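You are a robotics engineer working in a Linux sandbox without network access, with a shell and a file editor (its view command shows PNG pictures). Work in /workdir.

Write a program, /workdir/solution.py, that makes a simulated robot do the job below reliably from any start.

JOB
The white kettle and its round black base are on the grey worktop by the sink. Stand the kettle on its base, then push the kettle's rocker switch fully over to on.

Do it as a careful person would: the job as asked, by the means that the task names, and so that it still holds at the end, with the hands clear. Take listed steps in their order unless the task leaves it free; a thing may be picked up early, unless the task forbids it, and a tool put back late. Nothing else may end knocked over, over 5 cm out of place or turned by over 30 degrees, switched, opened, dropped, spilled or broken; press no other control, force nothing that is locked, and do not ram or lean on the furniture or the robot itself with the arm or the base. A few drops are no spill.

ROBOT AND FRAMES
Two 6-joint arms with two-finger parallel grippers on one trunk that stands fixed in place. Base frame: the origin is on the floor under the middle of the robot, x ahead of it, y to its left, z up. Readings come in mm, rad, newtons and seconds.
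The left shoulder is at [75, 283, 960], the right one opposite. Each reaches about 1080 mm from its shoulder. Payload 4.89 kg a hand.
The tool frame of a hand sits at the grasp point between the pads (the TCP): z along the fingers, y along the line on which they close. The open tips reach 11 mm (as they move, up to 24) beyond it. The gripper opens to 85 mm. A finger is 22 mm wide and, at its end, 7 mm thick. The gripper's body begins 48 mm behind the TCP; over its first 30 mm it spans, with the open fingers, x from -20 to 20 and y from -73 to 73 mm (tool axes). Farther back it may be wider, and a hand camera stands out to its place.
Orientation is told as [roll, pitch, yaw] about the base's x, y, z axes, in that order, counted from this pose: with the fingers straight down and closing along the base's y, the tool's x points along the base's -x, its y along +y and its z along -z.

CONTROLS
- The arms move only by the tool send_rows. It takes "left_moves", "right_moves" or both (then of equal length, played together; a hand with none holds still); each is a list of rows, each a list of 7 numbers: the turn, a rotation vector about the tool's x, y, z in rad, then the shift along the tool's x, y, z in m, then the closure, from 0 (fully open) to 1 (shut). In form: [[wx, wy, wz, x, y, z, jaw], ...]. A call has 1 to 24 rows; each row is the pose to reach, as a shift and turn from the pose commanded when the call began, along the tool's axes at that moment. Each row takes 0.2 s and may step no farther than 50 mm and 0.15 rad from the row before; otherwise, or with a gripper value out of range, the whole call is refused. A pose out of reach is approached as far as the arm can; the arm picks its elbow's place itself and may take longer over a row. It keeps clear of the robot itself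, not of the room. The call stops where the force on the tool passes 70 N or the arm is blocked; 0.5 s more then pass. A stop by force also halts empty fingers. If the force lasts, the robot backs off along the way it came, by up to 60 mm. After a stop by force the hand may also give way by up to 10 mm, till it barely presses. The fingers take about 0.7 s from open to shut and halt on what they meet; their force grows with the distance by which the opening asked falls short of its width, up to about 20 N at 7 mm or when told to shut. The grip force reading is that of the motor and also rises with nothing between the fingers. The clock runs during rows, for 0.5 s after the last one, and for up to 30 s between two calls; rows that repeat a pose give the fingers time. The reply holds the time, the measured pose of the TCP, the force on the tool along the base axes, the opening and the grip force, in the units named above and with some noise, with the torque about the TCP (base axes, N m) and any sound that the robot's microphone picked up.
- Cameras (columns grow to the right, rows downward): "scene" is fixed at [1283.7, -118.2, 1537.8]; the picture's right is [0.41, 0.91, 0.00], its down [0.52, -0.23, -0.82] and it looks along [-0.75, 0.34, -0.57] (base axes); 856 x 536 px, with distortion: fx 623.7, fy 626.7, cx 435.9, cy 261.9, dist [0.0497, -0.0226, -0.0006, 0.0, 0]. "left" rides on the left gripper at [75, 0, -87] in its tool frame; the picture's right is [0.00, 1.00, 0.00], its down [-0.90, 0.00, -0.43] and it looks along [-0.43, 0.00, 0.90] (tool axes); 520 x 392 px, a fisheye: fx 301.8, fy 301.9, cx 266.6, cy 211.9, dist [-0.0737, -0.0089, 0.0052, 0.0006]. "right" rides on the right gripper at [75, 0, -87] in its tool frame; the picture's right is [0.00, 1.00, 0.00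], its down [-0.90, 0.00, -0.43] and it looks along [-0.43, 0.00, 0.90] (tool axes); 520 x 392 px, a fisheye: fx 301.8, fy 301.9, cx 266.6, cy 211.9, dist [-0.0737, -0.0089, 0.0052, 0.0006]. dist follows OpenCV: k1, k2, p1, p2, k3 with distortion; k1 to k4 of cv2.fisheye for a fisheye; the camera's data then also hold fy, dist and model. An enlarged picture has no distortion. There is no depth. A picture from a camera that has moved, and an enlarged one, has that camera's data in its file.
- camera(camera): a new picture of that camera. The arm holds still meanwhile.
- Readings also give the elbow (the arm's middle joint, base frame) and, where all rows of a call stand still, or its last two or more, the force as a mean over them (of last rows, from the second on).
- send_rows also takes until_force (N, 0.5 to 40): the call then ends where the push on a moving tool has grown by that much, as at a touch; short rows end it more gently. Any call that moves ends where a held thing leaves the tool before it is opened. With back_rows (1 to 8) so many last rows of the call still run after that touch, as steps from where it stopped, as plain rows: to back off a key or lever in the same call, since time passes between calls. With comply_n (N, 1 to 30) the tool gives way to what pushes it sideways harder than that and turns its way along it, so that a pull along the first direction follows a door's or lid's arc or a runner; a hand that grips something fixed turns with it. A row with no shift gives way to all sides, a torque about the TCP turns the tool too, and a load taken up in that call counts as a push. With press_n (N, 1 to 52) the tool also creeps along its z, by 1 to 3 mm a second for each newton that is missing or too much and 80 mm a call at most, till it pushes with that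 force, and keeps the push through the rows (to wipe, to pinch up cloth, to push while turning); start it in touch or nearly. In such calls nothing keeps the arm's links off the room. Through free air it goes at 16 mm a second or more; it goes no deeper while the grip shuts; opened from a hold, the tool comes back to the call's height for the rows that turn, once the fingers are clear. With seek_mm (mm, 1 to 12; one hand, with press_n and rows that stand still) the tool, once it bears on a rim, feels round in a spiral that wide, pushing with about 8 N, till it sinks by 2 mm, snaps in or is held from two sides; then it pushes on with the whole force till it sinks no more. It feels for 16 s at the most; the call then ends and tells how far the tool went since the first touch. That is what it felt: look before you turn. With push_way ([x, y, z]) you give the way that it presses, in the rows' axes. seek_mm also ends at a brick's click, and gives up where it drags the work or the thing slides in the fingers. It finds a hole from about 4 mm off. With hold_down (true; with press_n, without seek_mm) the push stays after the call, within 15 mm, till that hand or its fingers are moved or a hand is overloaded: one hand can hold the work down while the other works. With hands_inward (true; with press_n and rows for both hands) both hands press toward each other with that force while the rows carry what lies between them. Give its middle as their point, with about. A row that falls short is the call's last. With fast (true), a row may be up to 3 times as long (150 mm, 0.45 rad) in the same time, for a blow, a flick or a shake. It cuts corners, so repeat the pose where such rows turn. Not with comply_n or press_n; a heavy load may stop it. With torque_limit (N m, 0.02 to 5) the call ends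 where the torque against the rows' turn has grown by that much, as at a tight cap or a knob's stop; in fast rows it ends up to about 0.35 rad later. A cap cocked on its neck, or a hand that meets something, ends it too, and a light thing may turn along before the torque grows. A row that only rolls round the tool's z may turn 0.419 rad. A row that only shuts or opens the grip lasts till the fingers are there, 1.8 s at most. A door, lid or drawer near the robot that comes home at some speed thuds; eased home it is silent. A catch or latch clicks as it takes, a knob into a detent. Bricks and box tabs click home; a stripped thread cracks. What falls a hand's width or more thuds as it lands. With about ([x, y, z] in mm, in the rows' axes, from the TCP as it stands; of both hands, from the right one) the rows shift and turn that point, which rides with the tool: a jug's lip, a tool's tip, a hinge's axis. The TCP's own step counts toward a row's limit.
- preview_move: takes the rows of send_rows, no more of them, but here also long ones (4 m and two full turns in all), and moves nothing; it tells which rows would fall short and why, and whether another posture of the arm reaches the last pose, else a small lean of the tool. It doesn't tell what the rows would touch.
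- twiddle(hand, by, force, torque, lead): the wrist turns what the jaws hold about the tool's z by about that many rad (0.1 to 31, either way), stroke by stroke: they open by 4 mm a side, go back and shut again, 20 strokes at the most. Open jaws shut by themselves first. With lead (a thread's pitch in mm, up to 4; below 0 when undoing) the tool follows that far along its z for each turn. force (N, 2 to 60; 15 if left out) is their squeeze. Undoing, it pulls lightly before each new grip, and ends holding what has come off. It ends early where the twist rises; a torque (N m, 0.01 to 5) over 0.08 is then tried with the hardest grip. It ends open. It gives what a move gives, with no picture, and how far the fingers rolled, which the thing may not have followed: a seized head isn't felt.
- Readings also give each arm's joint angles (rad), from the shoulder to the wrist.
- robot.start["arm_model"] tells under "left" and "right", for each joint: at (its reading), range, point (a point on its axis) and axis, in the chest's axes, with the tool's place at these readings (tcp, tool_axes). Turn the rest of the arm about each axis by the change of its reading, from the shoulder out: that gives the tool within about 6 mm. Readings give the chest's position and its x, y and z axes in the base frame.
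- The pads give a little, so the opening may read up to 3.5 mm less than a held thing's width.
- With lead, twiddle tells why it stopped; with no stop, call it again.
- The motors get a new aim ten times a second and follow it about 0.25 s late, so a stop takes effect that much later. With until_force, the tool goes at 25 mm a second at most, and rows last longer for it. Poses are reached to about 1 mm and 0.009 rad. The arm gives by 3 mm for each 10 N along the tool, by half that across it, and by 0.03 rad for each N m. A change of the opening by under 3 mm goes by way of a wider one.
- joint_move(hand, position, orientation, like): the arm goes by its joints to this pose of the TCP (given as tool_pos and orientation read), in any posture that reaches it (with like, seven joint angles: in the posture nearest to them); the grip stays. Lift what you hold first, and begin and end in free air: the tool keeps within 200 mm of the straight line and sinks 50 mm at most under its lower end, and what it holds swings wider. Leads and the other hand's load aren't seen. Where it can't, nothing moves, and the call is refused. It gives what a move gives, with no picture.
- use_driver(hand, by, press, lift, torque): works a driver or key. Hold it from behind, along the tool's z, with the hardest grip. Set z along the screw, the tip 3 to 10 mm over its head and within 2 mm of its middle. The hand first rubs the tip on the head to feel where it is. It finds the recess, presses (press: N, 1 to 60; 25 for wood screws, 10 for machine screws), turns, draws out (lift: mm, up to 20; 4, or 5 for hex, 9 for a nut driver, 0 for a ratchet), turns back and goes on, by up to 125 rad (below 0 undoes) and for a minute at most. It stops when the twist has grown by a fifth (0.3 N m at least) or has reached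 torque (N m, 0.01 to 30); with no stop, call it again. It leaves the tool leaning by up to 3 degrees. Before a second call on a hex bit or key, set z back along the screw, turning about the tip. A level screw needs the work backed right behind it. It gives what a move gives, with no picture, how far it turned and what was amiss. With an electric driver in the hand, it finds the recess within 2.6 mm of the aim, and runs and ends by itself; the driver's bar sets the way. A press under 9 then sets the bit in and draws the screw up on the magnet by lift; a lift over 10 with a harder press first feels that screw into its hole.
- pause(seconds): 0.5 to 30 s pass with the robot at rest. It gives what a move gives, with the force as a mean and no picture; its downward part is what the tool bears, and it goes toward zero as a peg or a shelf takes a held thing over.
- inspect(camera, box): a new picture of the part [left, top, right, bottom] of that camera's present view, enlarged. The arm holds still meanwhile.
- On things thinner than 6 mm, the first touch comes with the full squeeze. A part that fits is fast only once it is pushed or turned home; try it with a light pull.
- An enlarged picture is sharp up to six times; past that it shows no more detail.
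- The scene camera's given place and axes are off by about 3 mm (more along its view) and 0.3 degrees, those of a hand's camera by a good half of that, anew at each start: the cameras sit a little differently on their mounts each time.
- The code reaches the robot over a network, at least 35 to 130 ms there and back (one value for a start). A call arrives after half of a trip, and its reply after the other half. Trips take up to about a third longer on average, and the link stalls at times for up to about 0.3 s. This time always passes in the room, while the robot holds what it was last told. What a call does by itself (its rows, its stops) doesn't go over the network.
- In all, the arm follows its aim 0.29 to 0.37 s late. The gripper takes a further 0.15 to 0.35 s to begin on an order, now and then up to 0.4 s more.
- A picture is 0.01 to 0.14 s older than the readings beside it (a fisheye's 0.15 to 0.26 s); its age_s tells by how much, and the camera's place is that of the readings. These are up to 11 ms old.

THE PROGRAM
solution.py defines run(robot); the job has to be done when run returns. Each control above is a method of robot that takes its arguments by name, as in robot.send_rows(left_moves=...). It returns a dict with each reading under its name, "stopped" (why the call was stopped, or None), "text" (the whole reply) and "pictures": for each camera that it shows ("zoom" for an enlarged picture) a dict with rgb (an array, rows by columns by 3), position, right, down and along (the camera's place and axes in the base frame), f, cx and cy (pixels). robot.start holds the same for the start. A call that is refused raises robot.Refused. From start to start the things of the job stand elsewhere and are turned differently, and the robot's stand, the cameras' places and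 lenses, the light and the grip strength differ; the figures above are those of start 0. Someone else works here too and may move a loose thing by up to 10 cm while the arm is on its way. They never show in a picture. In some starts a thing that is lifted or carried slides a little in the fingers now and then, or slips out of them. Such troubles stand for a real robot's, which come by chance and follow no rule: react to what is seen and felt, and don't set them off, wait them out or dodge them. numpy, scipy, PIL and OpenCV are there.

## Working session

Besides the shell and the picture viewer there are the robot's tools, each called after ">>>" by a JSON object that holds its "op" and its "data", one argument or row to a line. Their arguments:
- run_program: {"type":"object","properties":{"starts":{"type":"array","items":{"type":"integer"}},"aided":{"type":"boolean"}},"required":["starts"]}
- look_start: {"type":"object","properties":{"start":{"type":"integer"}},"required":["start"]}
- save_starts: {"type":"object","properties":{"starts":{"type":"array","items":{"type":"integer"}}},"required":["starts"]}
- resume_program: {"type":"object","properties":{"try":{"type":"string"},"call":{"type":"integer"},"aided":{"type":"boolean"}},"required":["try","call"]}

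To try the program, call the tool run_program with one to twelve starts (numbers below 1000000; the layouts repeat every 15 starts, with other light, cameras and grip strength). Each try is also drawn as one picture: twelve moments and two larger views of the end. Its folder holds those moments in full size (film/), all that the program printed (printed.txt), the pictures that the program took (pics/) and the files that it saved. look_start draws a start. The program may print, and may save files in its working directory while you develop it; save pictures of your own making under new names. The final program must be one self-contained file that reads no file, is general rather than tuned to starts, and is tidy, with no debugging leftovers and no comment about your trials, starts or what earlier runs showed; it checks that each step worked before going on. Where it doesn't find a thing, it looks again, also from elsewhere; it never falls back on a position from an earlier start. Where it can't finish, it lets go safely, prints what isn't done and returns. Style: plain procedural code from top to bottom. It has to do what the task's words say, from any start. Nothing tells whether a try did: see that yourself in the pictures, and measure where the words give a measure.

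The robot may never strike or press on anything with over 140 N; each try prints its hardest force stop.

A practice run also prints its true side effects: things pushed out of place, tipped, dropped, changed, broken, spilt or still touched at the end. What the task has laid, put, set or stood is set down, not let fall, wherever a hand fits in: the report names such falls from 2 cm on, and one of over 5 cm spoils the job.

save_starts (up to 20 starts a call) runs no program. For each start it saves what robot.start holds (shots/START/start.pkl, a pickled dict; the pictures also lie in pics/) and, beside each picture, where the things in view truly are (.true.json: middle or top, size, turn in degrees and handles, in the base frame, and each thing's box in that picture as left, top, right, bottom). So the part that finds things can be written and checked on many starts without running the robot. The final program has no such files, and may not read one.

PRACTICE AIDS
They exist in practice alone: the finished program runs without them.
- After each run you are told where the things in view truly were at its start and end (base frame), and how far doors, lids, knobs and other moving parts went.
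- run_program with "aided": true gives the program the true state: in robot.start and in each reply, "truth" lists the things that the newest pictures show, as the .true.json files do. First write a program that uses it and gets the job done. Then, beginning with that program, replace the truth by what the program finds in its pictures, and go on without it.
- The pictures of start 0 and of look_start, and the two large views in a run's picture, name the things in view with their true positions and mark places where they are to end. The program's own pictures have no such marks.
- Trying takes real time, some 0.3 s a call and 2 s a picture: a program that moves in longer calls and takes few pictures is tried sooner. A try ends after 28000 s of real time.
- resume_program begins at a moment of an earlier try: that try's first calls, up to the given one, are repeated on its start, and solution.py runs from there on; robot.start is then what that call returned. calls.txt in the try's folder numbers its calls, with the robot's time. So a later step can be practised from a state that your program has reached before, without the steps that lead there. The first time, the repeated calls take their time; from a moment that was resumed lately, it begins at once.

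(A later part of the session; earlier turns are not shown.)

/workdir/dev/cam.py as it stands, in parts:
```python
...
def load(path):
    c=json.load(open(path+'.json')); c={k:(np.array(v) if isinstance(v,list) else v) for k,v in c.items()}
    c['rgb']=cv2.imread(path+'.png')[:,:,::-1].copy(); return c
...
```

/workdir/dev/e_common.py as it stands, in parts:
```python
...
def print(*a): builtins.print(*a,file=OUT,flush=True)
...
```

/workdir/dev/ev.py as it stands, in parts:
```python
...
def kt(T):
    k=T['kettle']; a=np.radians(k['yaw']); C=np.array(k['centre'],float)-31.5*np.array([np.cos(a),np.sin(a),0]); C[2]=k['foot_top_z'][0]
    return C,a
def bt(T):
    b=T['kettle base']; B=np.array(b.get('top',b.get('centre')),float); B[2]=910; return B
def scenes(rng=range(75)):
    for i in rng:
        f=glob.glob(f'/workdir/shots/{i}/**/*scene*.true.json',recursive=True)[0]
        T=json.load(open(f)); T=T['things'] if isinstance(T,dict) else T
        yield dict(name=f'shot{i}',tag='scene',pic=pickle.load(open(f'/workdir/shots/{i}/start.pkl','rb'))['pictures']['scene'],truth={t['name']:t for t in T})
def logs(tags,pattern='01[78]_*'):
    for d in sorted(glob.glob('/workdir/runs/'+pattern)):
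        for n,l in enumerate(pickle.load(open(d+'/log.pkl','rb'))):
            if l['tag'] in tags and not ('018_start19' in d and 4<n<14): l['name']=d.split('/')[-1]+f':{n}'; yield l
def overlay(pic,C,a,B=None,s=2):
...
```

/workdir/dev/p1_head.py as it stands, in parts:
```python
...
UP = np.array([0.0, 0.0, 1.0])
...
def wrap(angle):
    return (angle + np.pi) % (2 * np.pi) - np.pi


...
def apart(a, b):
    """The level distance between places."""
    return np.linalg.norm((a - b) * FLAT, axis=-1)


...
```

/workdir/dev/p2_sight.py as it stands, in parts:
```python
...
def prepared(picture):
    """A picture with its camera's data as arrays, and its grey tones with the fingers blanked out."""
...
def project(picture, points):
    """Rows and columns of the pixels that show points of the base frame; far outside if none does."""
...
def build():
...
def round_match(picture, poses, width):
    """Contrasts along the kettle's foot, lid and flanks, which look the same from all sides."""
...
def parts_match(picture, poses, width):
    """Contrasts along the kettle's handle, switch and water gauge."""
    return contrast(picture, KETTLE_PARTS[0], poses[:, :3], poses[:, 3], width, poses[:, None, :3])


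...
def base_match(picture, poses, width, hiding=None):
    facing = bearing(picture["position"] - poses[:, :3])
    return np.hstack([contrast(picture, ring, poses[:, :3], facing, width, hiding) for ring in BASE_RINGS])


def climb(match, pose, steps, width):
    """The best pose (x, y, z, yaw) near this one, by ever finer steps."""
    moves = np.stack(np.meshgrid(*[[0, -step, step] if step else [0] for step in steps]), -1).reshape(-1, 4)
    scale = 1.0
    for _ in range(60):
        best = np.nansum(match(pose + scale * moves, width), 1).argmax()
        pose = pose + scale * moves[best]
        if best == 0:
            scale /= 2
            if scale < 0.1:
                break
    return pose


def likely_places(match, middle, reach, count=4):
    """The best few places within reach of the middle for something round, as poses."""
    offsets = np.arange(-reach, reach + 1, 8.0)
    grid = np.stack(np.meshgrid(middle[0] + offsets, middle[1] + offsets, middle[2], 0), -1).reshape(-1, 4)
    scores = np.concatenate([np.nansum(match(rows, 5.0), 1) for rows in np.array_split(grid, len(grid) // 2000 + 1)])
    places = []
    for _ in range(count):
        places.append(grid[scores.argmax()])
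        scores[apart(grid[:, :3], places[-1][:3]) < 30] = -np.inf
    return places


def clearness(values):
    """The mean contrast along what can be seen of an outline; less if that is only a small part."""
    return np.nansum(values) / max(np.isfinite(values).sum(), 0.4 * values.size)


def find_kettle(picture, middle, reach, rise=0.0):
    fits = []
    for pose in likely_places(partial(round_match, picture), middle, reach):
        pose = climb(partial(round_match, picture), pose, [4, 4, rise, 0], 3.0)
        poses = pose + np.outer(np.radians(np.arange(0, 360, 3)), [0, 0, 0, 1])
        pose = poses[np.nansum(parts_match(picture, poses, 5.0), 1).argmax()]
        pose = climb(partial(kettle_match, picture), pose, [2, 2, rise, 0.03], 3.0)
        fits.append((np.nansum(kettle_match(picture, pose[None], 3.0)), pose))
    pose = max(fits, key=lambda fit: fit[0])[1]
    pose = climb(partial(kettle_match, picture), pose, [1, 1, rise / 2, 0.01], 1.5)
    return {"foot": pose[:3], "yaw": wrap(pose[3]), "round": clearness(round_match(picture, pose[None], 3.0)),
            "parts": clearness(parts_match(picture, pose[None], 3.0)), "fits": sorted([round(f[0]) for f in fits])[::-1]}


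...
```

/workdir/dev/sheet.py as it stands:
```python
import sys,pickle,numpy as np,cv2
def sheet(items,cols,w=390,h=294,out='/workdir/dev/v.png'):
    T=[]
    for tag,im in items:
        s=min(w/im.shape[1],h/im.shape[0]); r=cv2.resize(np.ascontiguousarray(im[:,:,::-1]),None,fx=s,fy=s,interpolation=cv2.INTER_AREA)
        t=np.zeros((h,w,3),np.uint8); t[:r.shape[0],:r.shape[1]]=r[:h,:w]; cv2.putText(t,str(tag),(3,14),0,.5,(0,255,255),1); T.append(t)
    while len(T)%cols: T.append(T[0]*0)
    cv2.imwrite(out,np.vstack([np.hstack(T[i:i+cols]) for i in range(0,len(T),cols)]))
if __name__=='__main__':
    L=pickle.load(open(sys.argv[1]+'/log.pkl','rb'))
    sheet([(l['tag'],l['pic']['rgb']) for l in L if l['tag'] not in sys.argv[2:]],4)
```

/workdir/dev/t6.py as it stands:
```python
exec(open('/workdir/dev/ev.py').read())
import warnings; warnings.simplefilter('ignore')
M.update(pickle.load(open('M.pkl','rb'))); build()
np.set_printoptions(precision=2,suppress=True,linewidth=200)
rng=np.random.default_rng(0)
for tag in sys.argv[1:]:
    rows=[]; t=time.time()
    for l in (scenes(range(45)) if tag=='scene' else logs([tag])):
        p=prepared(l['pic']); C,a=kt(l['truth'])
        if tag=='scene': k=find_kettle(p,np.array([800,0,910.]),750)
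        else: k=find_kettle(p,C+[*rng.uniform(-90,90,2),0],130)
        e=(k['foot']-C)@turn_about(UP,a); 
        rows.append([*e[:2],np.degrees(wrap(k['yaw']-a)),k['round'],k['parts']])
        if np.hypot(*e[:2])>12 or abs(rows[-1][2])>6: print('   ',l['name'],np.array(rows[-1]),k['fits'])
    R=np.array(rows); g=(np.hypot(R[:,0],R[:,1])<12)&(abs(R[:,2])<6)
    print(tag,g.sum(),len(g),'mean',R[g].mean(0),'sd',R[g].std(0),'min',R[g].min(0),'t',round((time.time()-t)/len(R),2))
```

```bash
cd /workdir/dev; python3 - <<'EOF'
s=open('p2_sight.py').read()
a=s.index('def climb('); b=s.index('def likely_places')
s=s[:a]+'''def climb(match, pose, spread, width, rounds=8):
    """The best pose (x, y, z, yaw) near this one: a cloud of trial poses contracts on it."""
    dice, cloud = np.random.default_rng(0), np.diag(spread)
    for _ in range(rounds):
        trials = pose + dice.normal(size=(100, len(cloud))) @ cloud
        best = trials[np.argsort(-np.nansum(match(trials, width), 1))[:16]]
        pose, cloud = best.mean(0), (best - pose) / 4
    return pose


'''+s[b:]
a=s.index('def find_kettle(')
s=s[:a]+'''def find_kettle(picture, middle, reach, rise=0.0, yaw=None):
    match, guesses = partial(kettle_match, picture), [] if yaw is None else [np.append(middle, yaw)]
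    for pose in likely_places(partial(round_match, picture), middle, reach):
        poses = pose + np.outer(np.radians(np.arange(0, 360, 3)), [0, 0, 0, 1])
        guesses.append(poses[np.nansum(parts_match(picture, poses, 6.0), 1).argmax()])
    fits = np.array([climb(match, pose, [8, 8, rise, 0.12], 4.0) for pose in guesses])
    scores = np.nansum(match(fits, 3.0), 1)
    pose = climb(match, fits[scores.argmax()], [3, 3, rise, 0.03], 2.0)
    return {"foot": pose[:3], "yaw": wrap(pose[3]), "round": clearness(round_match(picture, pose[None], 3.0)),
            "parts": clearness(parts_match(picture, pose[None], 3.0)), "fits": np.sort(scores)[::-1].round()}


def find_base(picture, middle, reach, hiding=None):
    match = partial(base_match, picture, hiding=hiding)
    fits = [climb(match, pose, [5, 5, 0, 0], 3.0, 4) for pose in likely_places(match, middle, reach)]
    scores = np.nansum(match(np.array(fits), 3.0), 1)
    pose = climb(match, fits[scores.argmax()], [2, 2, 0, 0], 1.5, 6)
    return pose[:3], clearness(match(pose[None], 3.0)), np.sort(scores)[::-1].round()
'''
open('p2_sight.py','w').write(s)
EOF
time python3 t6.py zoomk far toplook look close topafter after switch
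```

```text
    018_start17:1 [-1.32  8.22 63.42  0.54  0.23] [52. 28. 25. 18.]
zoomk 14 15 mean [ 0.53  0.18 -0.52  0.54  0.6 ] sd [5.57 3.41 1.33 0.07 0.17] min [-10.15  -5.86  -5.06   0.4    0.32] t 0.4
    018_start20:3 [ -1.12   1.98 -15.44   0.52   0.21] [38. 24. 20. 15.]
far 14 15 mean [ 0.58 -0.37 -0.11  0.49  0.59] sd [1.28 2.07 0.45 0.09 0.13] min [-1.64 -3.15 -0.69  0.35  0.34] t 0.35
    018_start19:17 [ 89.2   50.29 -96.68   0.27   0.26] [33. 31. 29. 28.]
toplook 14 15 mean [ 0.31  0.18 -0.07  0.44  0.73] sd [1.9  1.73 0.42 0.12 0.09] min [-3.59 -3.13 -0.7   0.25  0.52] t 0.38
look 15 15 mean [-0.56  2.06  0.13  0.41  0.8 ] sd [2.02 2.15 1.39 0.04 0.06] min [-4.02 -2.28 -4.6   0.32  0.69] t 0.38
    017_start7:9 [  7.47  46.22 -21.88   0.37   0.86] [58. 57. 44. 32.]
    018_start17:9 [  8.92  42.22 -21.71   0.45   0.8 ] [60. 54. 42. 30.]
    018_start18:9 [  9.28  39.19 -21.56   0.37   0.79] [54. 52. 37. 30.]
    018_start20:9 [ 2.64 12.86 -4.75  0.34  0.92] [59. 55. 38. 27.]
    018_start25:9 [ 13.22  44.23 -24.72   0.33   0.65] [50. 45. 35. 31.]
    018_start27:9 [-1.53 -8.96  6.81  0.34  0.84] [51. 41. 27. 19.]
    018_start28:9 [ 11.54  42.28 -22.33   0.4    0.81] [57. 55. 45. 33.]
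close 8 15 mean [-1.38  3.35 -0.35  0.37  0.88] sd [2.06 3.45 1.46 0.03 0.03] min [-3.94 -1.66 -3.43  0.32  0.84] t 0.37
    017_start7:6 [ 93.1  -32.68  55.83   0.33   0.35] [45. 34. 31. 24.]
topafter 14 15 mean [-0.11 -0.41  0.11  0.34  0.73] sd [1.95 1.74 0.27 0.09 0.11] min [-3.03 -3.58 -0.45  0.2   0.43] t 0.35
after 15 15 mean [-0.82  1.04  1.28  0.38  0.73] sd [1.63 2.39 1.66 0.02 0.03] min [-3.51 -3.37 -4.33  0.33  0.66] t 0.38
switch 15 15 mean [-0.58 -0.81  0.98  0.57  0.84] sd [1.33 1.57 0.48 0.05 0.03] min [-2.87 -3.91  0.22  0.49  0.76] t 0.4
real	0m45.487s
user	0m45.166s
sys	0m0.432s
```

```bash
cd /workdir/dev; cat > t7.py <<'EOF'
exec(open('/workdir/dev/ev.py').read())
from sheet import sheet
M.update(pickle.load(open('M.pkl','rb'))); build()
want=['018_start19:17','017_start7:6','018_start20:3','018_start20:8','018_start25:8','018_start17:1']
I=[]
for l in logs(['toplook','topafter','far','look','zoomk']):
    if l['name'] in want:
        p=prepared(l['pic']); C,a=kt(l['truth']); I.append((l['name'],overlay(p,C,a,bt(l['truth']))))
sheet(I,3,w=660,h=500)
EOF
python3 t7.py
```

```text
(no output)
```

View /workdir/dev/v.png

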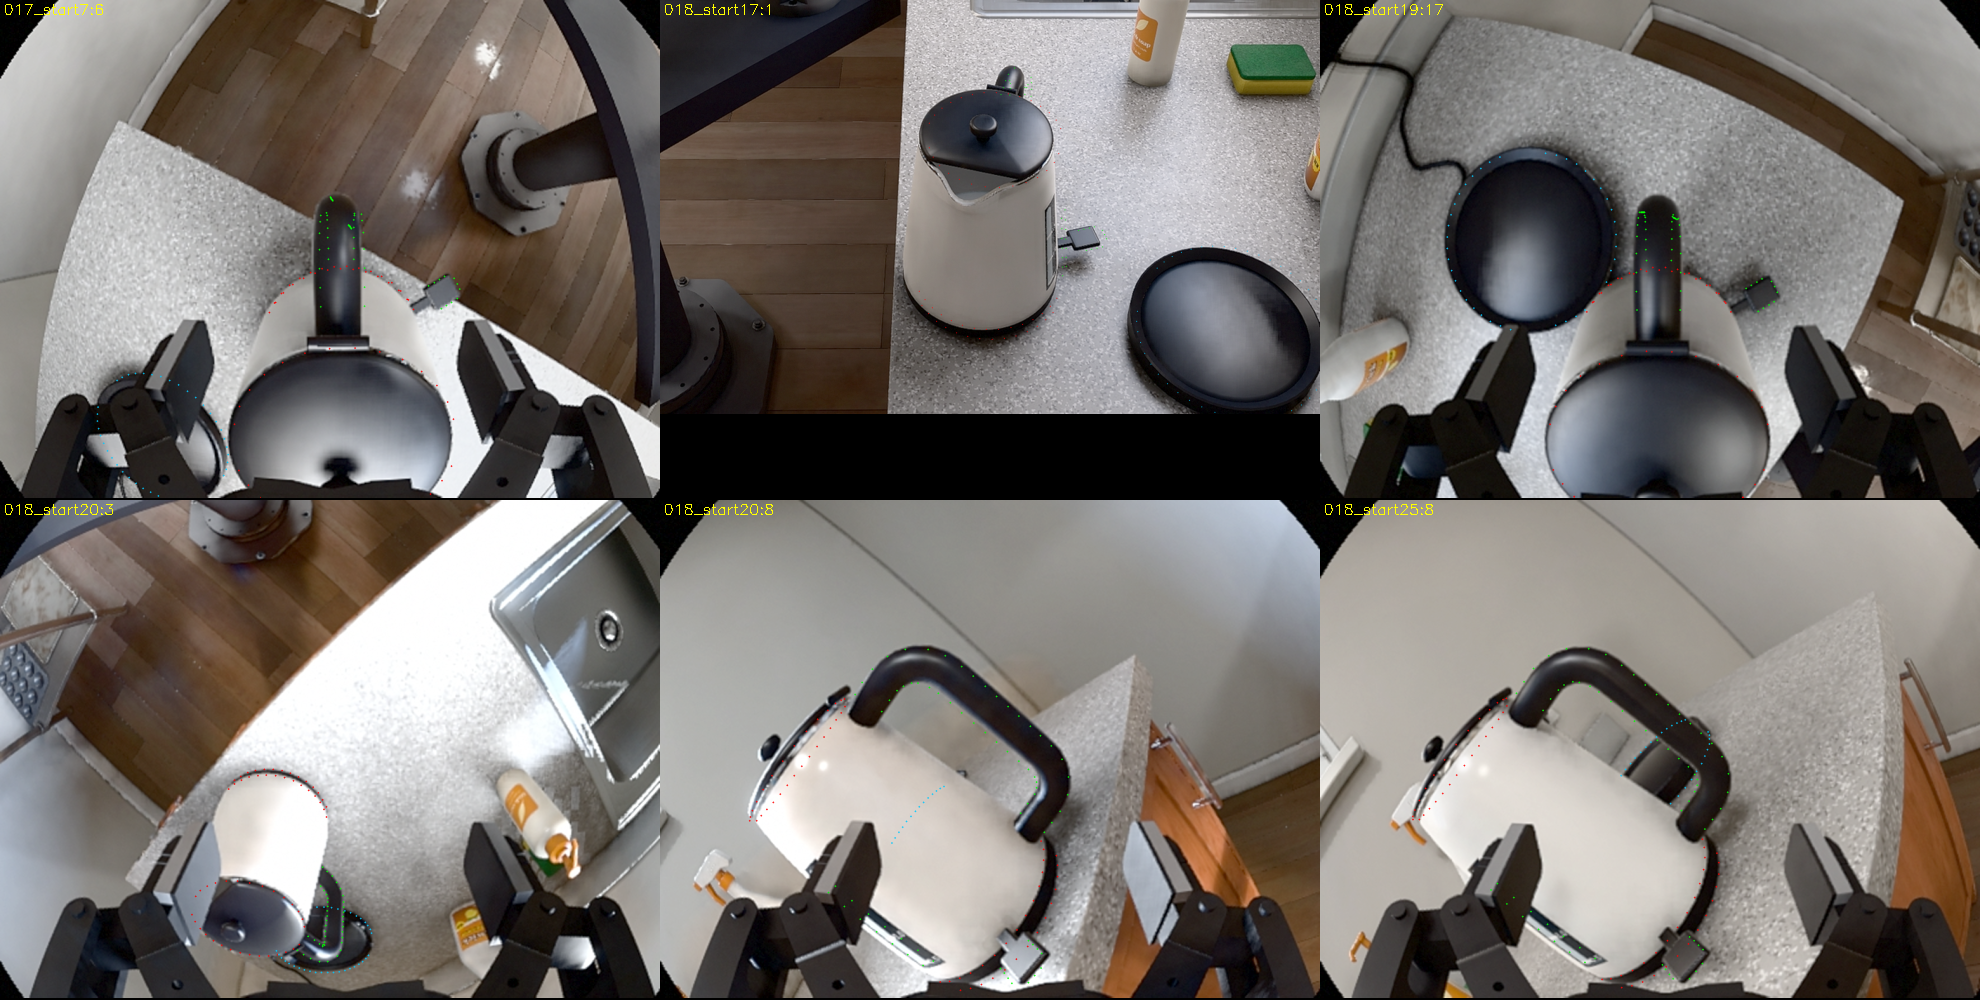

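```bash
cd /workdir/dev; cat > t8.py <<'EOF'
exec(open('/workdir/dev/ev.py').read())
import warnings; warnings.simplefilter('ignore')
M.update(pickle.load(open('M.pkl','rb'))); build()
np.set_printoptions(precision=2,suppress=True,linewidth=200)
for l in logs(['far']):
    T=l['truth']; C,a=kt(T); print(int(l['name'].split('start')[1].split(':')[0])%15,C[:2].round(),round(np.degrees(a)),bt(T)[:2],{n[:9]:T[n].get('centre',T[n].get('top')) for n in T if n[:6]!='kettle'})
D=[(prepared(l['pic']),np.array([*bt(l['truth']),0]),kt(l['truth'])[0]) for l in logs(['far','near','toplook'])]
def tot(w): return np.mean([clearness(base_match(p,b[None],w,C)) for p,b,C in D])
for w in (2,1.5,1.5):
  for k in ('Br','Bz','Bfr','Bfz'):
    v=M[k]; r=[]
    for s in (0,-1,1,-2,2,-3,3): M[k]=v+s; build(); r.append((tot(w),M[k]))
    M[k]=max(r)[1]; build(); print(k,max(r))
pickle.dump(M,open('M.pkl','wb'))
rng=np.random.default_rng(0)
for tag in ['scene','zoomb','far','near','liftedscene','overscene','overzoom','after','switch']:
    rows=[]; t=time.time()
    for l in (scenes(range(45)) if tag=='scene' else logs([tag])):
        p=prepared(l['pic']); C,a=kt(l['truth']); B=bt(l['truth'])
        b,c,f=find_base(p,np.array([800,0,910.]),750,C) if tag=='scene' else find_base(p,B+[*rng.uniform(-90,90,2),0],130,C)
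        rows.append([*(b-B)[:2],c,f[0]])
        if apart(b,B)>12: print('   ',l['name'],np.array(rows[-1]),f, np.isfinite(base_match(p,np.array([[*B,0]]),3.,C)).mean())
    R=np.array(rows); g=(np.hypot(R[:,0],R[:,1])<12)
    print(tag,g.sum(),len(g),'mean',R[g].mean(0),'sd',R[g].std(0),'min',R[g].min(0),'t',round((time.time()-t)/len(R),2))
EOF
time python3 t8.py
```

```text
0 [746. 153.] 127 [940. 259.] {'dish soap': [663.0, 536.0, 996.0]}
6 [693. 160.] 45 [905. 294.] {'dish soap': [628.0, 571.0, 996.0]}
7 [728. 158.] -26 [976. 223.] {'dish soap': [699.0, 501.0, 996.0]}
1 [660. 303.] 153 [1033.  243.] {'dish soap': [663.0, 536.0, 996.0], 'spray bot': [908.0, 571.0, 1135.0], 'sponge': [778.0, 636.0, 926.0]}
2 [723. 147.] 119 [940. 259.] {'dish soap': [663.0, 536.0, 996.0], 'sponge': [778.0, 636.0, 926.0], 'spray bot': [918.0, 536.0, 1045.0]}
3 [652. 293.] 136 [917. 264.] {'dish soap': [663.0, 536.0, 996.0]}
4 [746. 234.] -62 [940. 330.] {'dish soap': [663.0, 607.0, 996.0], 'spray bot': [918.0, 607.0, 1045.0], 'sponge': [778.0, 707.0, 926.0]}
5 [679. 225.] 45 [945. 289.] {'dish soap': [628.0, 571.0, 996.0]}
8 [793. 341.] -134 [989. 139.] {'dish soap': [699.0, 501.0, 996.0]}
9 [ 755. -245.] -155 [ 792. -545.] {'dish soap': [848.0, -90.0, 996.0]}
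10 [717. 304.] 133 [940. 259.] {'dish soap': [663.0, 536.0, 996.0]}
11 [658. 288.] 145 [940. 330.] {'dish soap': [655.0, 604.0, 1101.0]}
12 [715. 264.] -158 [976. 223.] {'dish soap': [699.0, 501.0, 996.0]}
13 [717. 121.] -50 [976. 223.] {'dish soap': [690.0, 498.0, 1101.0]}
14 [729. 418.] -127 [940. 330.] {'dish soap': [663.0, 607.0, 996.0]}
Br (np.float64(0.3721080628743842), 90.0)
Bz (np.float64(0.37294079878909187), 1.0)
Bfr (np.float64(0.4273959916197888), 91.0)
Bfz (np.float64(0.4273959916197888), 22.0)
Br (np.float64(0.35223409648044035), 90.0)
Bz (np.float64(0.35223409648044035), 1.0)
Bfr (np.float64(0.35263399834561626), 92.0)
Bfz (np.float64(0.35472428731671163), 21.0)
Br (np.float64(0.35472428731671163), 90.0)
Bz (np.float64(0.35472428731671163), 1.0)
Bfr (np.float64(0.35472428731671163), 92.0)
Bfz (np.float64(0.35472428731671163), 21.0)
    shot23 [ 7.48 12.88  0.67 30.  ] [30. 13. 13. 11.] 1.0
    shot27 [-11.02   6.24   0.6   26.  ] [26. 20. 13. 11.] 1.0
    shot44 [17.95  6.31  0.48 21.  ] [21. 15. 13. 12.] 1.0
scene 42 45 mean [ 0.86 -0.64  0.72 28.83] sd [4.3  4.65 0.09 4.05] min [ -9.85 -10.47   0.49  21.  ] t 1.45
    018_start23:2 [ 7.15 13.72  0.67 32.  ] [32. 21. 12.  7.] 1.0
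    018_start27:2 [-11.99   6.3    0.63  28.  ] [28. 17. 14.  9.] 1.0
zoomb 13 15 mean [ 0.31 -1.23  0.75 31.23] sd [2.99 4.06 0.1  3.91] min [ -3.77 -10.15   0.59  25.  ] t 0.15
far 15 15 mean [-0.56  0.79  0.61 22.  ] sd [2.91 2.81 0.12 7.16] min [-8.1  -6.98  0.36  9.  ] t 0.14
    018_start20:4 [-12.94   8.18   0.4   17.  ] [17. 16. 13. 10.] 1.0
    018_start20:7 [-11.61   5.02   0.39  17.  ] [17. 17. 16.  9.] 1.0
near 29 31 mean [ 0.73  0.73  0.61 26.  ] sd [1.33 1.55 0.05 2.35] min [-2.63 -3.85  0.48 21.  ] t 0.14
    018_start23:11 [ 7.31 12.85  0.7  31.  ] [31. 27. 16.  7.] 1.0
    018_start27:11 [-10.36   6.96   0.59  26.  ] [26. 15. 12. 11.] 1.0
liftedscene 13 15 mean [-0.01 -1.08  0.73 28.23] sd [3.12 4.07 0.09 3.85] min [ -4.49 -10.13   0.59  21.  ] t 0.14
    017_start0:13 [-154.28  -21.73    0.33   10.  ] [10.  9.  9.  8.] 0.3488372093023256
    017_start7:13 [-16.83  -8.83   0.4   10.  ] [10.  9.  7.  4.] 0.3953488372093023
    018_start20:13 [-177.12   21.38    0.33   13.  ] [13. 12. 10.  8.] 0.5581395348837209
    018_start23:13 [ 6.15 13.31  0.59 16.  ] [16.  9.  7.  7.] 0.5813953488372093
    018_start25:13 [-140.24   34.06    0.63   15.  ] [15. 13. 10.  8.] 0.37209302325581395
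    018_start27:13 [-9.96  7.    0.52 14.  ] [14.  7.  6.  6.] 0.5813953488372093
overscene 9 15 mean [ 0.58 -2.52  0.55 13.11] sd [2.81 4.55 0.13 3.75] min [ -4.67 -10.29   0.35   8.  ] t 0.13
    017_start0:14 [-153.68  -21.88    0.34   11.  ] [11.  8.  6.  4.] 0.37209302325581395
    017_start7:14 [-120.62  -23.5     0.44   16.  ] [16. 10. 10.  9.] 0.3953488372093023
    018_start16:14 [-95.39 -45.54   0.35  12.  ] [12. 12.  9.  6.] 0.627906976744186
    018_start20:14 [-176.73   21.49    0.32   13.  ] [13. 10.  9.  8.] 0.5813953488372093
    018_start23:14 [ 5.87 13.58  0.64 18.  ] [18.  9.  8.  5.] 0.5813953488372093
    018_start25:14 [ -69.36 -109.78    0.26    9.  ] [9. 8. 8. 5.] 0.37209302325581395
    018_start26:14 [-110.72  -58.24    0.41   15.  ] [15. 11. 10. 10.] 0.4186046511627907
    018_start27:14 [ 188.69 -167.17    0.61   16.  ] [16. 16. 14. 13.] 0.5813953488372093
    018_start28:14 [-67.16 110.95   0.42  11.  ] [11. 11. 11.  9.] 0.4186046511627907
overzoom 6 15 mean [-0.29 -3.6   0.64 17.17] sd [2.53 4.91 0.1  1.95] min [ -3.33 -10.15   0.46  14.  ] t 0.14
after 15 15 mean [ 0.89  0.67  0.69 11.93] sd [1.94 1.82 0.04 0.85] min [-1.14 -2.35  0.58 10.  ] t 0.13
switch 15 15 mean [-0.34  1.06  0.65 14.73] sd [1.27 1.56 0.04 0.85] min [-2.47 -2.44  0.59 14.  ] t 0.13
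real	1m26.885s
user	1m17.269s
sys	0m7.980s
```

```bash
cd /workdir/dev; cat > t9.py <<'EOF'
exec(open('/workdir/dev/ev.py').read())
from sheet import sheet
import warnings; warnings.simplefilter('ignore')
M.update(pickle.load(open('M.pkl','rb'))); build()
np.set_printoptions(precision=2,suppress=True,linewidth=200)
I=[]
for l in logs(['lifted','over','set']):
    p=prepared(l['pic']); C,a=kt(l['truth']); m=partial(kettle_match,p)
    pose=climb(m,np.array([*C,a])+[3,-3,10,.02],[4,4,10,.03],4.); pose=climb(m,pose,[2,2,2,.02],2.)
    print(l['name'],l['tag'],C[2],pose-[*C,a],round(clearness(parts_match(p,pose[None],3.)),2))
    if len(I)<3: I.append((l['name'],overlay(p,C,a,bt(l['truth']))))
for l in logs(['near','overscene']):
    if l['name'] in ('018_start20:4','017_start7:13','018_start25:13'):
        p=prepared(l['pic']); C,a=kt(l['truth']); I.append((l['name'],overlay(p,C,a,bt(l['truth']))))
sheet(I,3,w=660,h=500)
EOF
python3 t9.py
```

```text
017_start0:10 lifted 941.0 [ 8.79 -5.55  0.81 -0.11] 0.89
017_start0:12 over 951.0 [3.23 2.98 2.4  0.01] 0.86
017_start0:15 set 924.0 [3.62 5.78 4.4  0.04] 0.79
017_start6:10 lifted 942.0 [ 8.59 -8.12  2.96 -0.12] 0.88
017_start6:12 over 958.0 [6.58 3.15 6.6  0.02] 0.81
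017_start6:15 set 928.0 [5.79 3.69 6.67 0.03] 0.83
017_start7:10 lifted 942.0 [ 6.02  1.53  5.07 -0.01] 0.8
017_start7:12 over 956.0 [14.03 -4.86  1.49 -0.12] 0.78
017_start7:15 set 925.0 [13.02  6.42  4.42  0.03] 0.76
018_start16:10 lifted 945.0 [14.42 -2.52  2.71 -0.12] 0.81
018_start16:12 over 946.0 [15.63 -1.94  1.68 -0.13] 0.86
018_start16:15 set 925.0 [4.32 2.55 1.2  0.02] 0.85
018_start17:10 lifted 946.0 [16.17 -4.91  1.   -0.13] 0.81
018_start17:12 over 946.0 [16.75 -2.91  0.24 -0.12] 0.77
018_start17:15 set 926.0 [13.08 -2.95 17.45 -0.13] 0.45
018_start18:10 lifted 945.0 [10.45 -0.39  1.73 -0.1 ] 0.72
018_start18:12 over 945.0 [10.65  1.09 14.37 -0.07] 0.53
018_start18:15 set 925.0 [ 5.51 -1.3  20.6  -0.08] 0.54
018_start19:22 lifted 944.0 [ 1.97  2.    2.09 -0.  ] 0.84
018_start19:24 over 944.0 [5.52 4.05 3.24 0.01] 0.84
018_start19:27 set 925.0 [ 2.85  2.98 -0.85  0.02] 0.71
018_start20:10 lifted 946.0 [9.89 2.31 2.87 0.01] 0.84
018_start20:12 over 946.0 [ 8.86  1.93  2.21 -0.01] 0.86
018_start20:15 set 926.0 [8.71 3.99 1.5  0.02] 0.85
018_start23:10 lifted 945.0 [3.92 1.89 1.43 0.01] 0.9
018_start23:12 over 944.0 [13.7  -6.98  1.81 -0.13] 0.76
018_start23:15 set 926.0 [ 3.34 -0.7  -1.49 -0.02] 0.77
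018_start24:10 lifted 946.0 [15.74  0.32 -1.67 -0.11] 0.78
018_start24:12 over 945.0 [ 8.9   0.68  1.44 -0.  ] 0.89
018_start24:15 set 926.0 [ 9.81  1.94 -1.22  0.03] 0.85
018_start25:10 lifted 946.0 [ 9.44  4.1   1.53 -0.  ] 0.78
018_start25:12 over 945.0 [ 7.66  3.3   0.93 -0.  ] 0.85
018_start25:15 set 926.0 [ 3.14  0.23 -4.9   0.  ] 0.82
018_start26:10 lifted 945.0 [14.95 -1.76  2.04 -0.1 ] 0.82
018_start26:12 over 946.0 [16.4   1.96  1.71 -0.11] 0.87
018_start26:15 set 926.0 [ 6.9   4.35 -1.21 -0.  ] 0.82
018_start27:10 lifted 945.0 [-0.85  2.62  5.23  0.01] 0.93
018_start27:12 over 944.0 [4.99 4.01 6.47 0.  ] 0.9
018_start27:15 set 926.0 [4.57 6.24 2.92 0.03] 0.89
018_start28:10 lifted 946.0 [10.   -5.01 11.43 -0.11] 0.54
018_start28:12 over 944.0 [5.08 3.46 1.52 0.  ] 0.81
018_start28:15 set 925.0 [13.18 -0.74 15.81 -0.09] 0.53
018_start29:10 lifted 946.0 [18.61 -1.38  2.3  -0.14] 0.86
018_start29:12 over 945.0 [ 4.96  0.17  1.44 -0.01] 0.9
018_start29:15 set 926.0 [ 0.38 -1.48 -3.11  0.03] 0.83
```

View /workdir/dev/v.png

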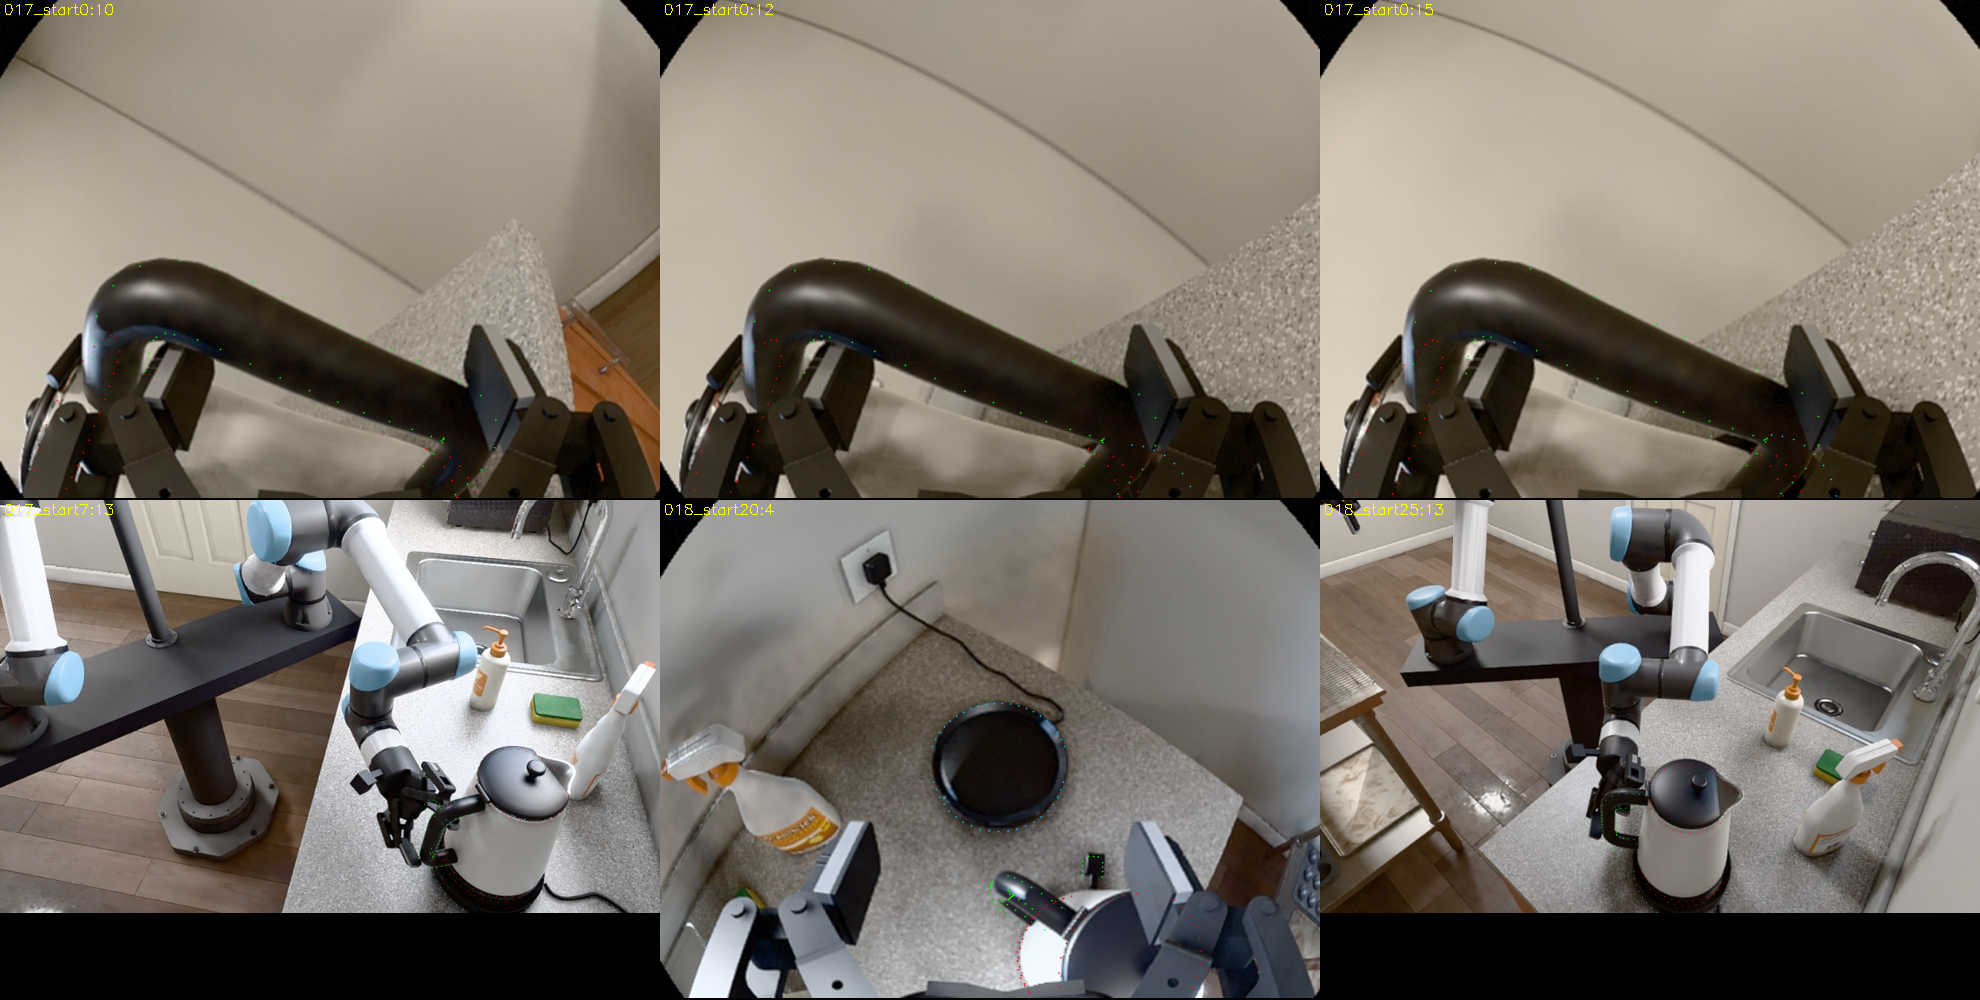

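```bash
cd /workdir/dev; cat > t9.py <<'EOF'
exec(open('/workdir/dev/ev.py').read())
from sheet import sheet
import warnings; warnings.simplefilter('ignore')
M.update(pickle.load(open('M.pkl','rb'))); build()
np.set_printoptions(precision=1,suppress=True,linewidth=200)
I=[];seen=set()
for l in logs(['near']):
    if l['name'].split(':')[0] in seen: continue
    seen.add(l['name'].split(':')[0])
    p=prepared(l['pic']); C,a=kt(l['truth']); B=bt(l['truth']); v,u=project(p,B+10*UP).astype(int)
    im=overlay(p,C,a,B,s=3); I.append((l['name'],im[(v-70)*3:(v+70)*3,(u-70)*3:(u+70)*3]))
    if '20' in l['name']:
        for w in (1.5,3,5): print(base_match(p,np.array([[*B,0]]),w,C))
sheet(I,5,w=390,h=390)
EOF
python3 t9.py
```

```text
[[ 0.5  0.1  0.  -0.   0.1  0.1  0.2  0.2  0.5  0.   0.3  0.3  0.4  0.4  0.5  0.3  0.5  0.5  0.4  0.3 -0.   0.2 -0.2 -0.5 -0.7 -0.5  0.3  0.3  0.2  0.4  0.4  0.1 -0.2 -0.5 -0.6 -0.3  0.1  0.4  0.4
   0.5  0.3  0.4  0.2]]
[[ 0.7  0.3  0.1 -0.   0.1  0.2  0.4  0.4  0.7  0.3  0.5  0.6  0.7  0.7  0.7  0.4  0.7  0.7  0.6  0.5  0.2  0.4 -0.3 -0.7 -0.9 -0.7  0.6  0.6  0.5  0.7  0.7  0.3 -0.3 -0.7 -0.7 -0.3  0.2  0.6  0.7
   0.8  0.6  0.7  0.5]]
[[ 0.9  0.7  0.4 -0.   0.2  0.3  0.5  0.5  0.9  0.7  0.7  0.8  0.9  0.9  0.9  0.3  0.8  0.8  0.7  0.5  0.4  0.6 -0.3 -0.7 -1.  -0.7  0.8  0.9  0.8  0.8  0.9  0.5 -0.2 -0.7 -0.7 -0.2  0.3  0.7  0.8
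   0.9  0.8  0.8  0.8]]
```

View /workdir/dev/v.png

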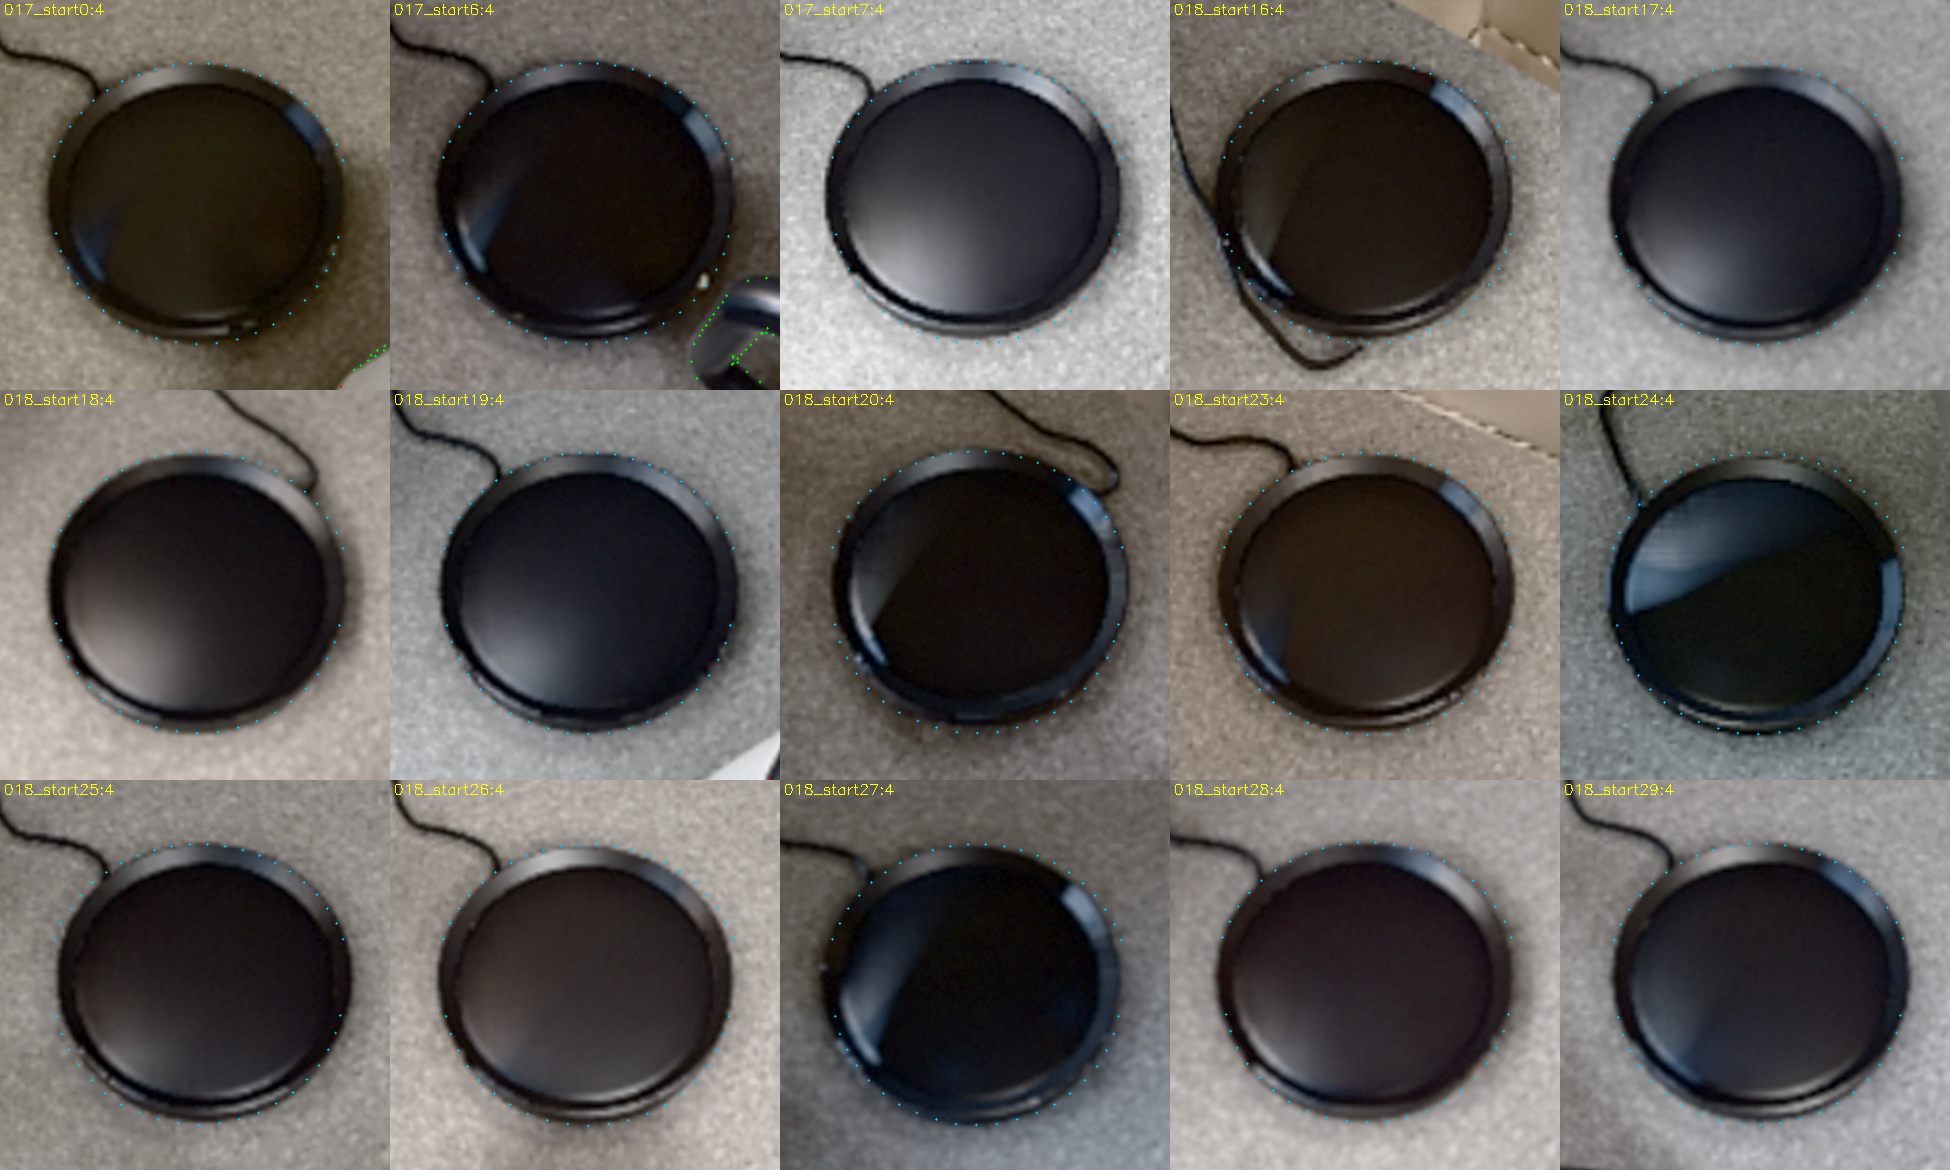

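```bash
cd /workdir/dev; cat > t10.py <<'EOF'
exec(open('/workdir/dev/ev.py').read())
import warnings; warnings.simplefilter('ignore')
M.update(pickle.load(open('M.pkl','rb'))); build()
np.set_printoptions(precision=2,suppress=True,linewidth=200)
D=[(prepared(l['pic']),bt(l['truth']),kt(l['truth'])[0],l['tag']) for l in logs(['far','near','toplook'])]
R0=list(BASE_RINGS)
r=[]
for rr in range(74,83):
    for z in (14,16,18):
        BASE_RINGS[:]=[arc(rr,z,100,260)]; r.append((np.mean([clearness(base_match(p,np.array([[*b,0]]),1.5,C)) for p,b,C,t in D if t=='near']),rr,z))
print(sorted(r)[::-1][:5]); _,rr,z=max(r)
bm=base_match
for name,rings,neg in (('plain',R0,1),('inner',R0+[arc(rr,z,100,260)],1),('inner0',R0+[arc(rr,z,100,260)],0),('innerabs',R0+[arc(rr,z,100,260)],-.5),('abs',R0,-.5)):
    BASE_RINGS[:]=rings
    def base_match(*a,**k):
        v=bm(*a,**k); return np.where(v<0,neg*v,v)
    rng=np.random.default_rng(0); out={}
    for p,B,C,t in D:
        b,c,f=find_base(p,B+[*rng.uniform(-90,90,2),0],130,C); out.setdefault(t,[]).append([apart(b,B),c])
    for t,v in out.items(): v=np.array(v); print(name,t,np.sort(v[:,0])[::-1][:6],np.median(v[:,0]).round(1),'clear',np.sort(v[:,1])[:4])
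EOF
python3 t10.py
```

```text
[(np.float64(0.35720467405529704), 79, 18), (np.float64(0.3525597459189152), 80, 16), (np.float64(0.3458435381612471), 81, 14), (np.float64(0.3446556902498462), 78, 18), (np.float64(0.3368103152017642), 79, 16)]
plain far [21.11  8.5   7.22  5.84  4.65  4.14] 3.2 clear [0.34 0.44 0.46 0.49]
plain near [15.3  12.65  3.92  3.86  3.77  3.59] 2.0 clear [0.39 0.4  0.48 0.5 ]
plain toplook [208.89  61.89  12.84   7.     4.87   4.73] 3.0 clear [0.12 0.32 0.37 0.42]
inner far [19.14 11.84 10.57  6.19  4.98  4.67] 3.4 clear [0.26 0.26 0.3  0.4 ]
inner near [5.05 4.9  3.86 3.85 3.73 3.6 ] 2.1 clear [0.47 0.47 0.48 0.48]
inner toplook [227.76  20.66  12.78  12.31   4.84   3.93] 2.5 clear [0.09 0.21 0.3  0.33]
inner0 far [8.34 6.4  5.15 4.97 4.81 4.66] 3.4 clear [0.34 0.37 0.38 0.42]
inner0 near [4.46 3.92 3.9  3.86 3.76 3.72] 2.0 clear [0.5  0.5  0.5  0.52]
inner0 toplook [262.27 197.48  12.81   4.79   3.94   3.65] 2.5 clear [0.12 0.18 0.33 0.34]
innerabs far [19.47  8.93  6.48  4.97  4.73  4.44] 3.4 clear [0.34 0.39 0.43 0.44]
innerabs near [4.07 3.97 3.94 3.85 3.83 3.78] 2.0 clear [0.51 0.51 0.53 0.55]
innerabs toplook [229.44 197.27 196.62  12.81   4.68   3.96] 2.5 clear [0.15 0.16 0.24 0.34]
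abs far [8.47 5.99 4.86 4.65 4.25 4.11] 3.4 clear [0.49 0.53 0.54 0.56]
abs near [4.73 3.91 3.85 3.85 3.77 3.61] 2.0 clear [0.52 0.53 0.53 0.55]
abs toplook [194.44  62.15  12.84   4.87   4.55   3.83] 2.5 clear [0.2  0.32 0.39 0.42]
```

```bash
cd /workdir/dev; cat > t9.py <<'EOF'
exec(open('/workdir/dev/ev.py').read())
from sheet import sheet
I=[]
for l in list(logs(['far']))+list(logs(['start']))[::2]+list(logs(['near']))[::6]:
    rgb=l['pic']['rgb']; r,g,b=rgb.astype(float).transpose(2,0,1)
    m=((r-b)/(r+20)>.55)&(g<.72*r)&(g>.25*r)&(r>90)
    im=rgb.copy(); im[m]=(0,255,0); I.append((l['name'],im))
sheet(I[:30],6,w=330,h=250)
EOF
python3 t9.py
```

```text
(no output)
```

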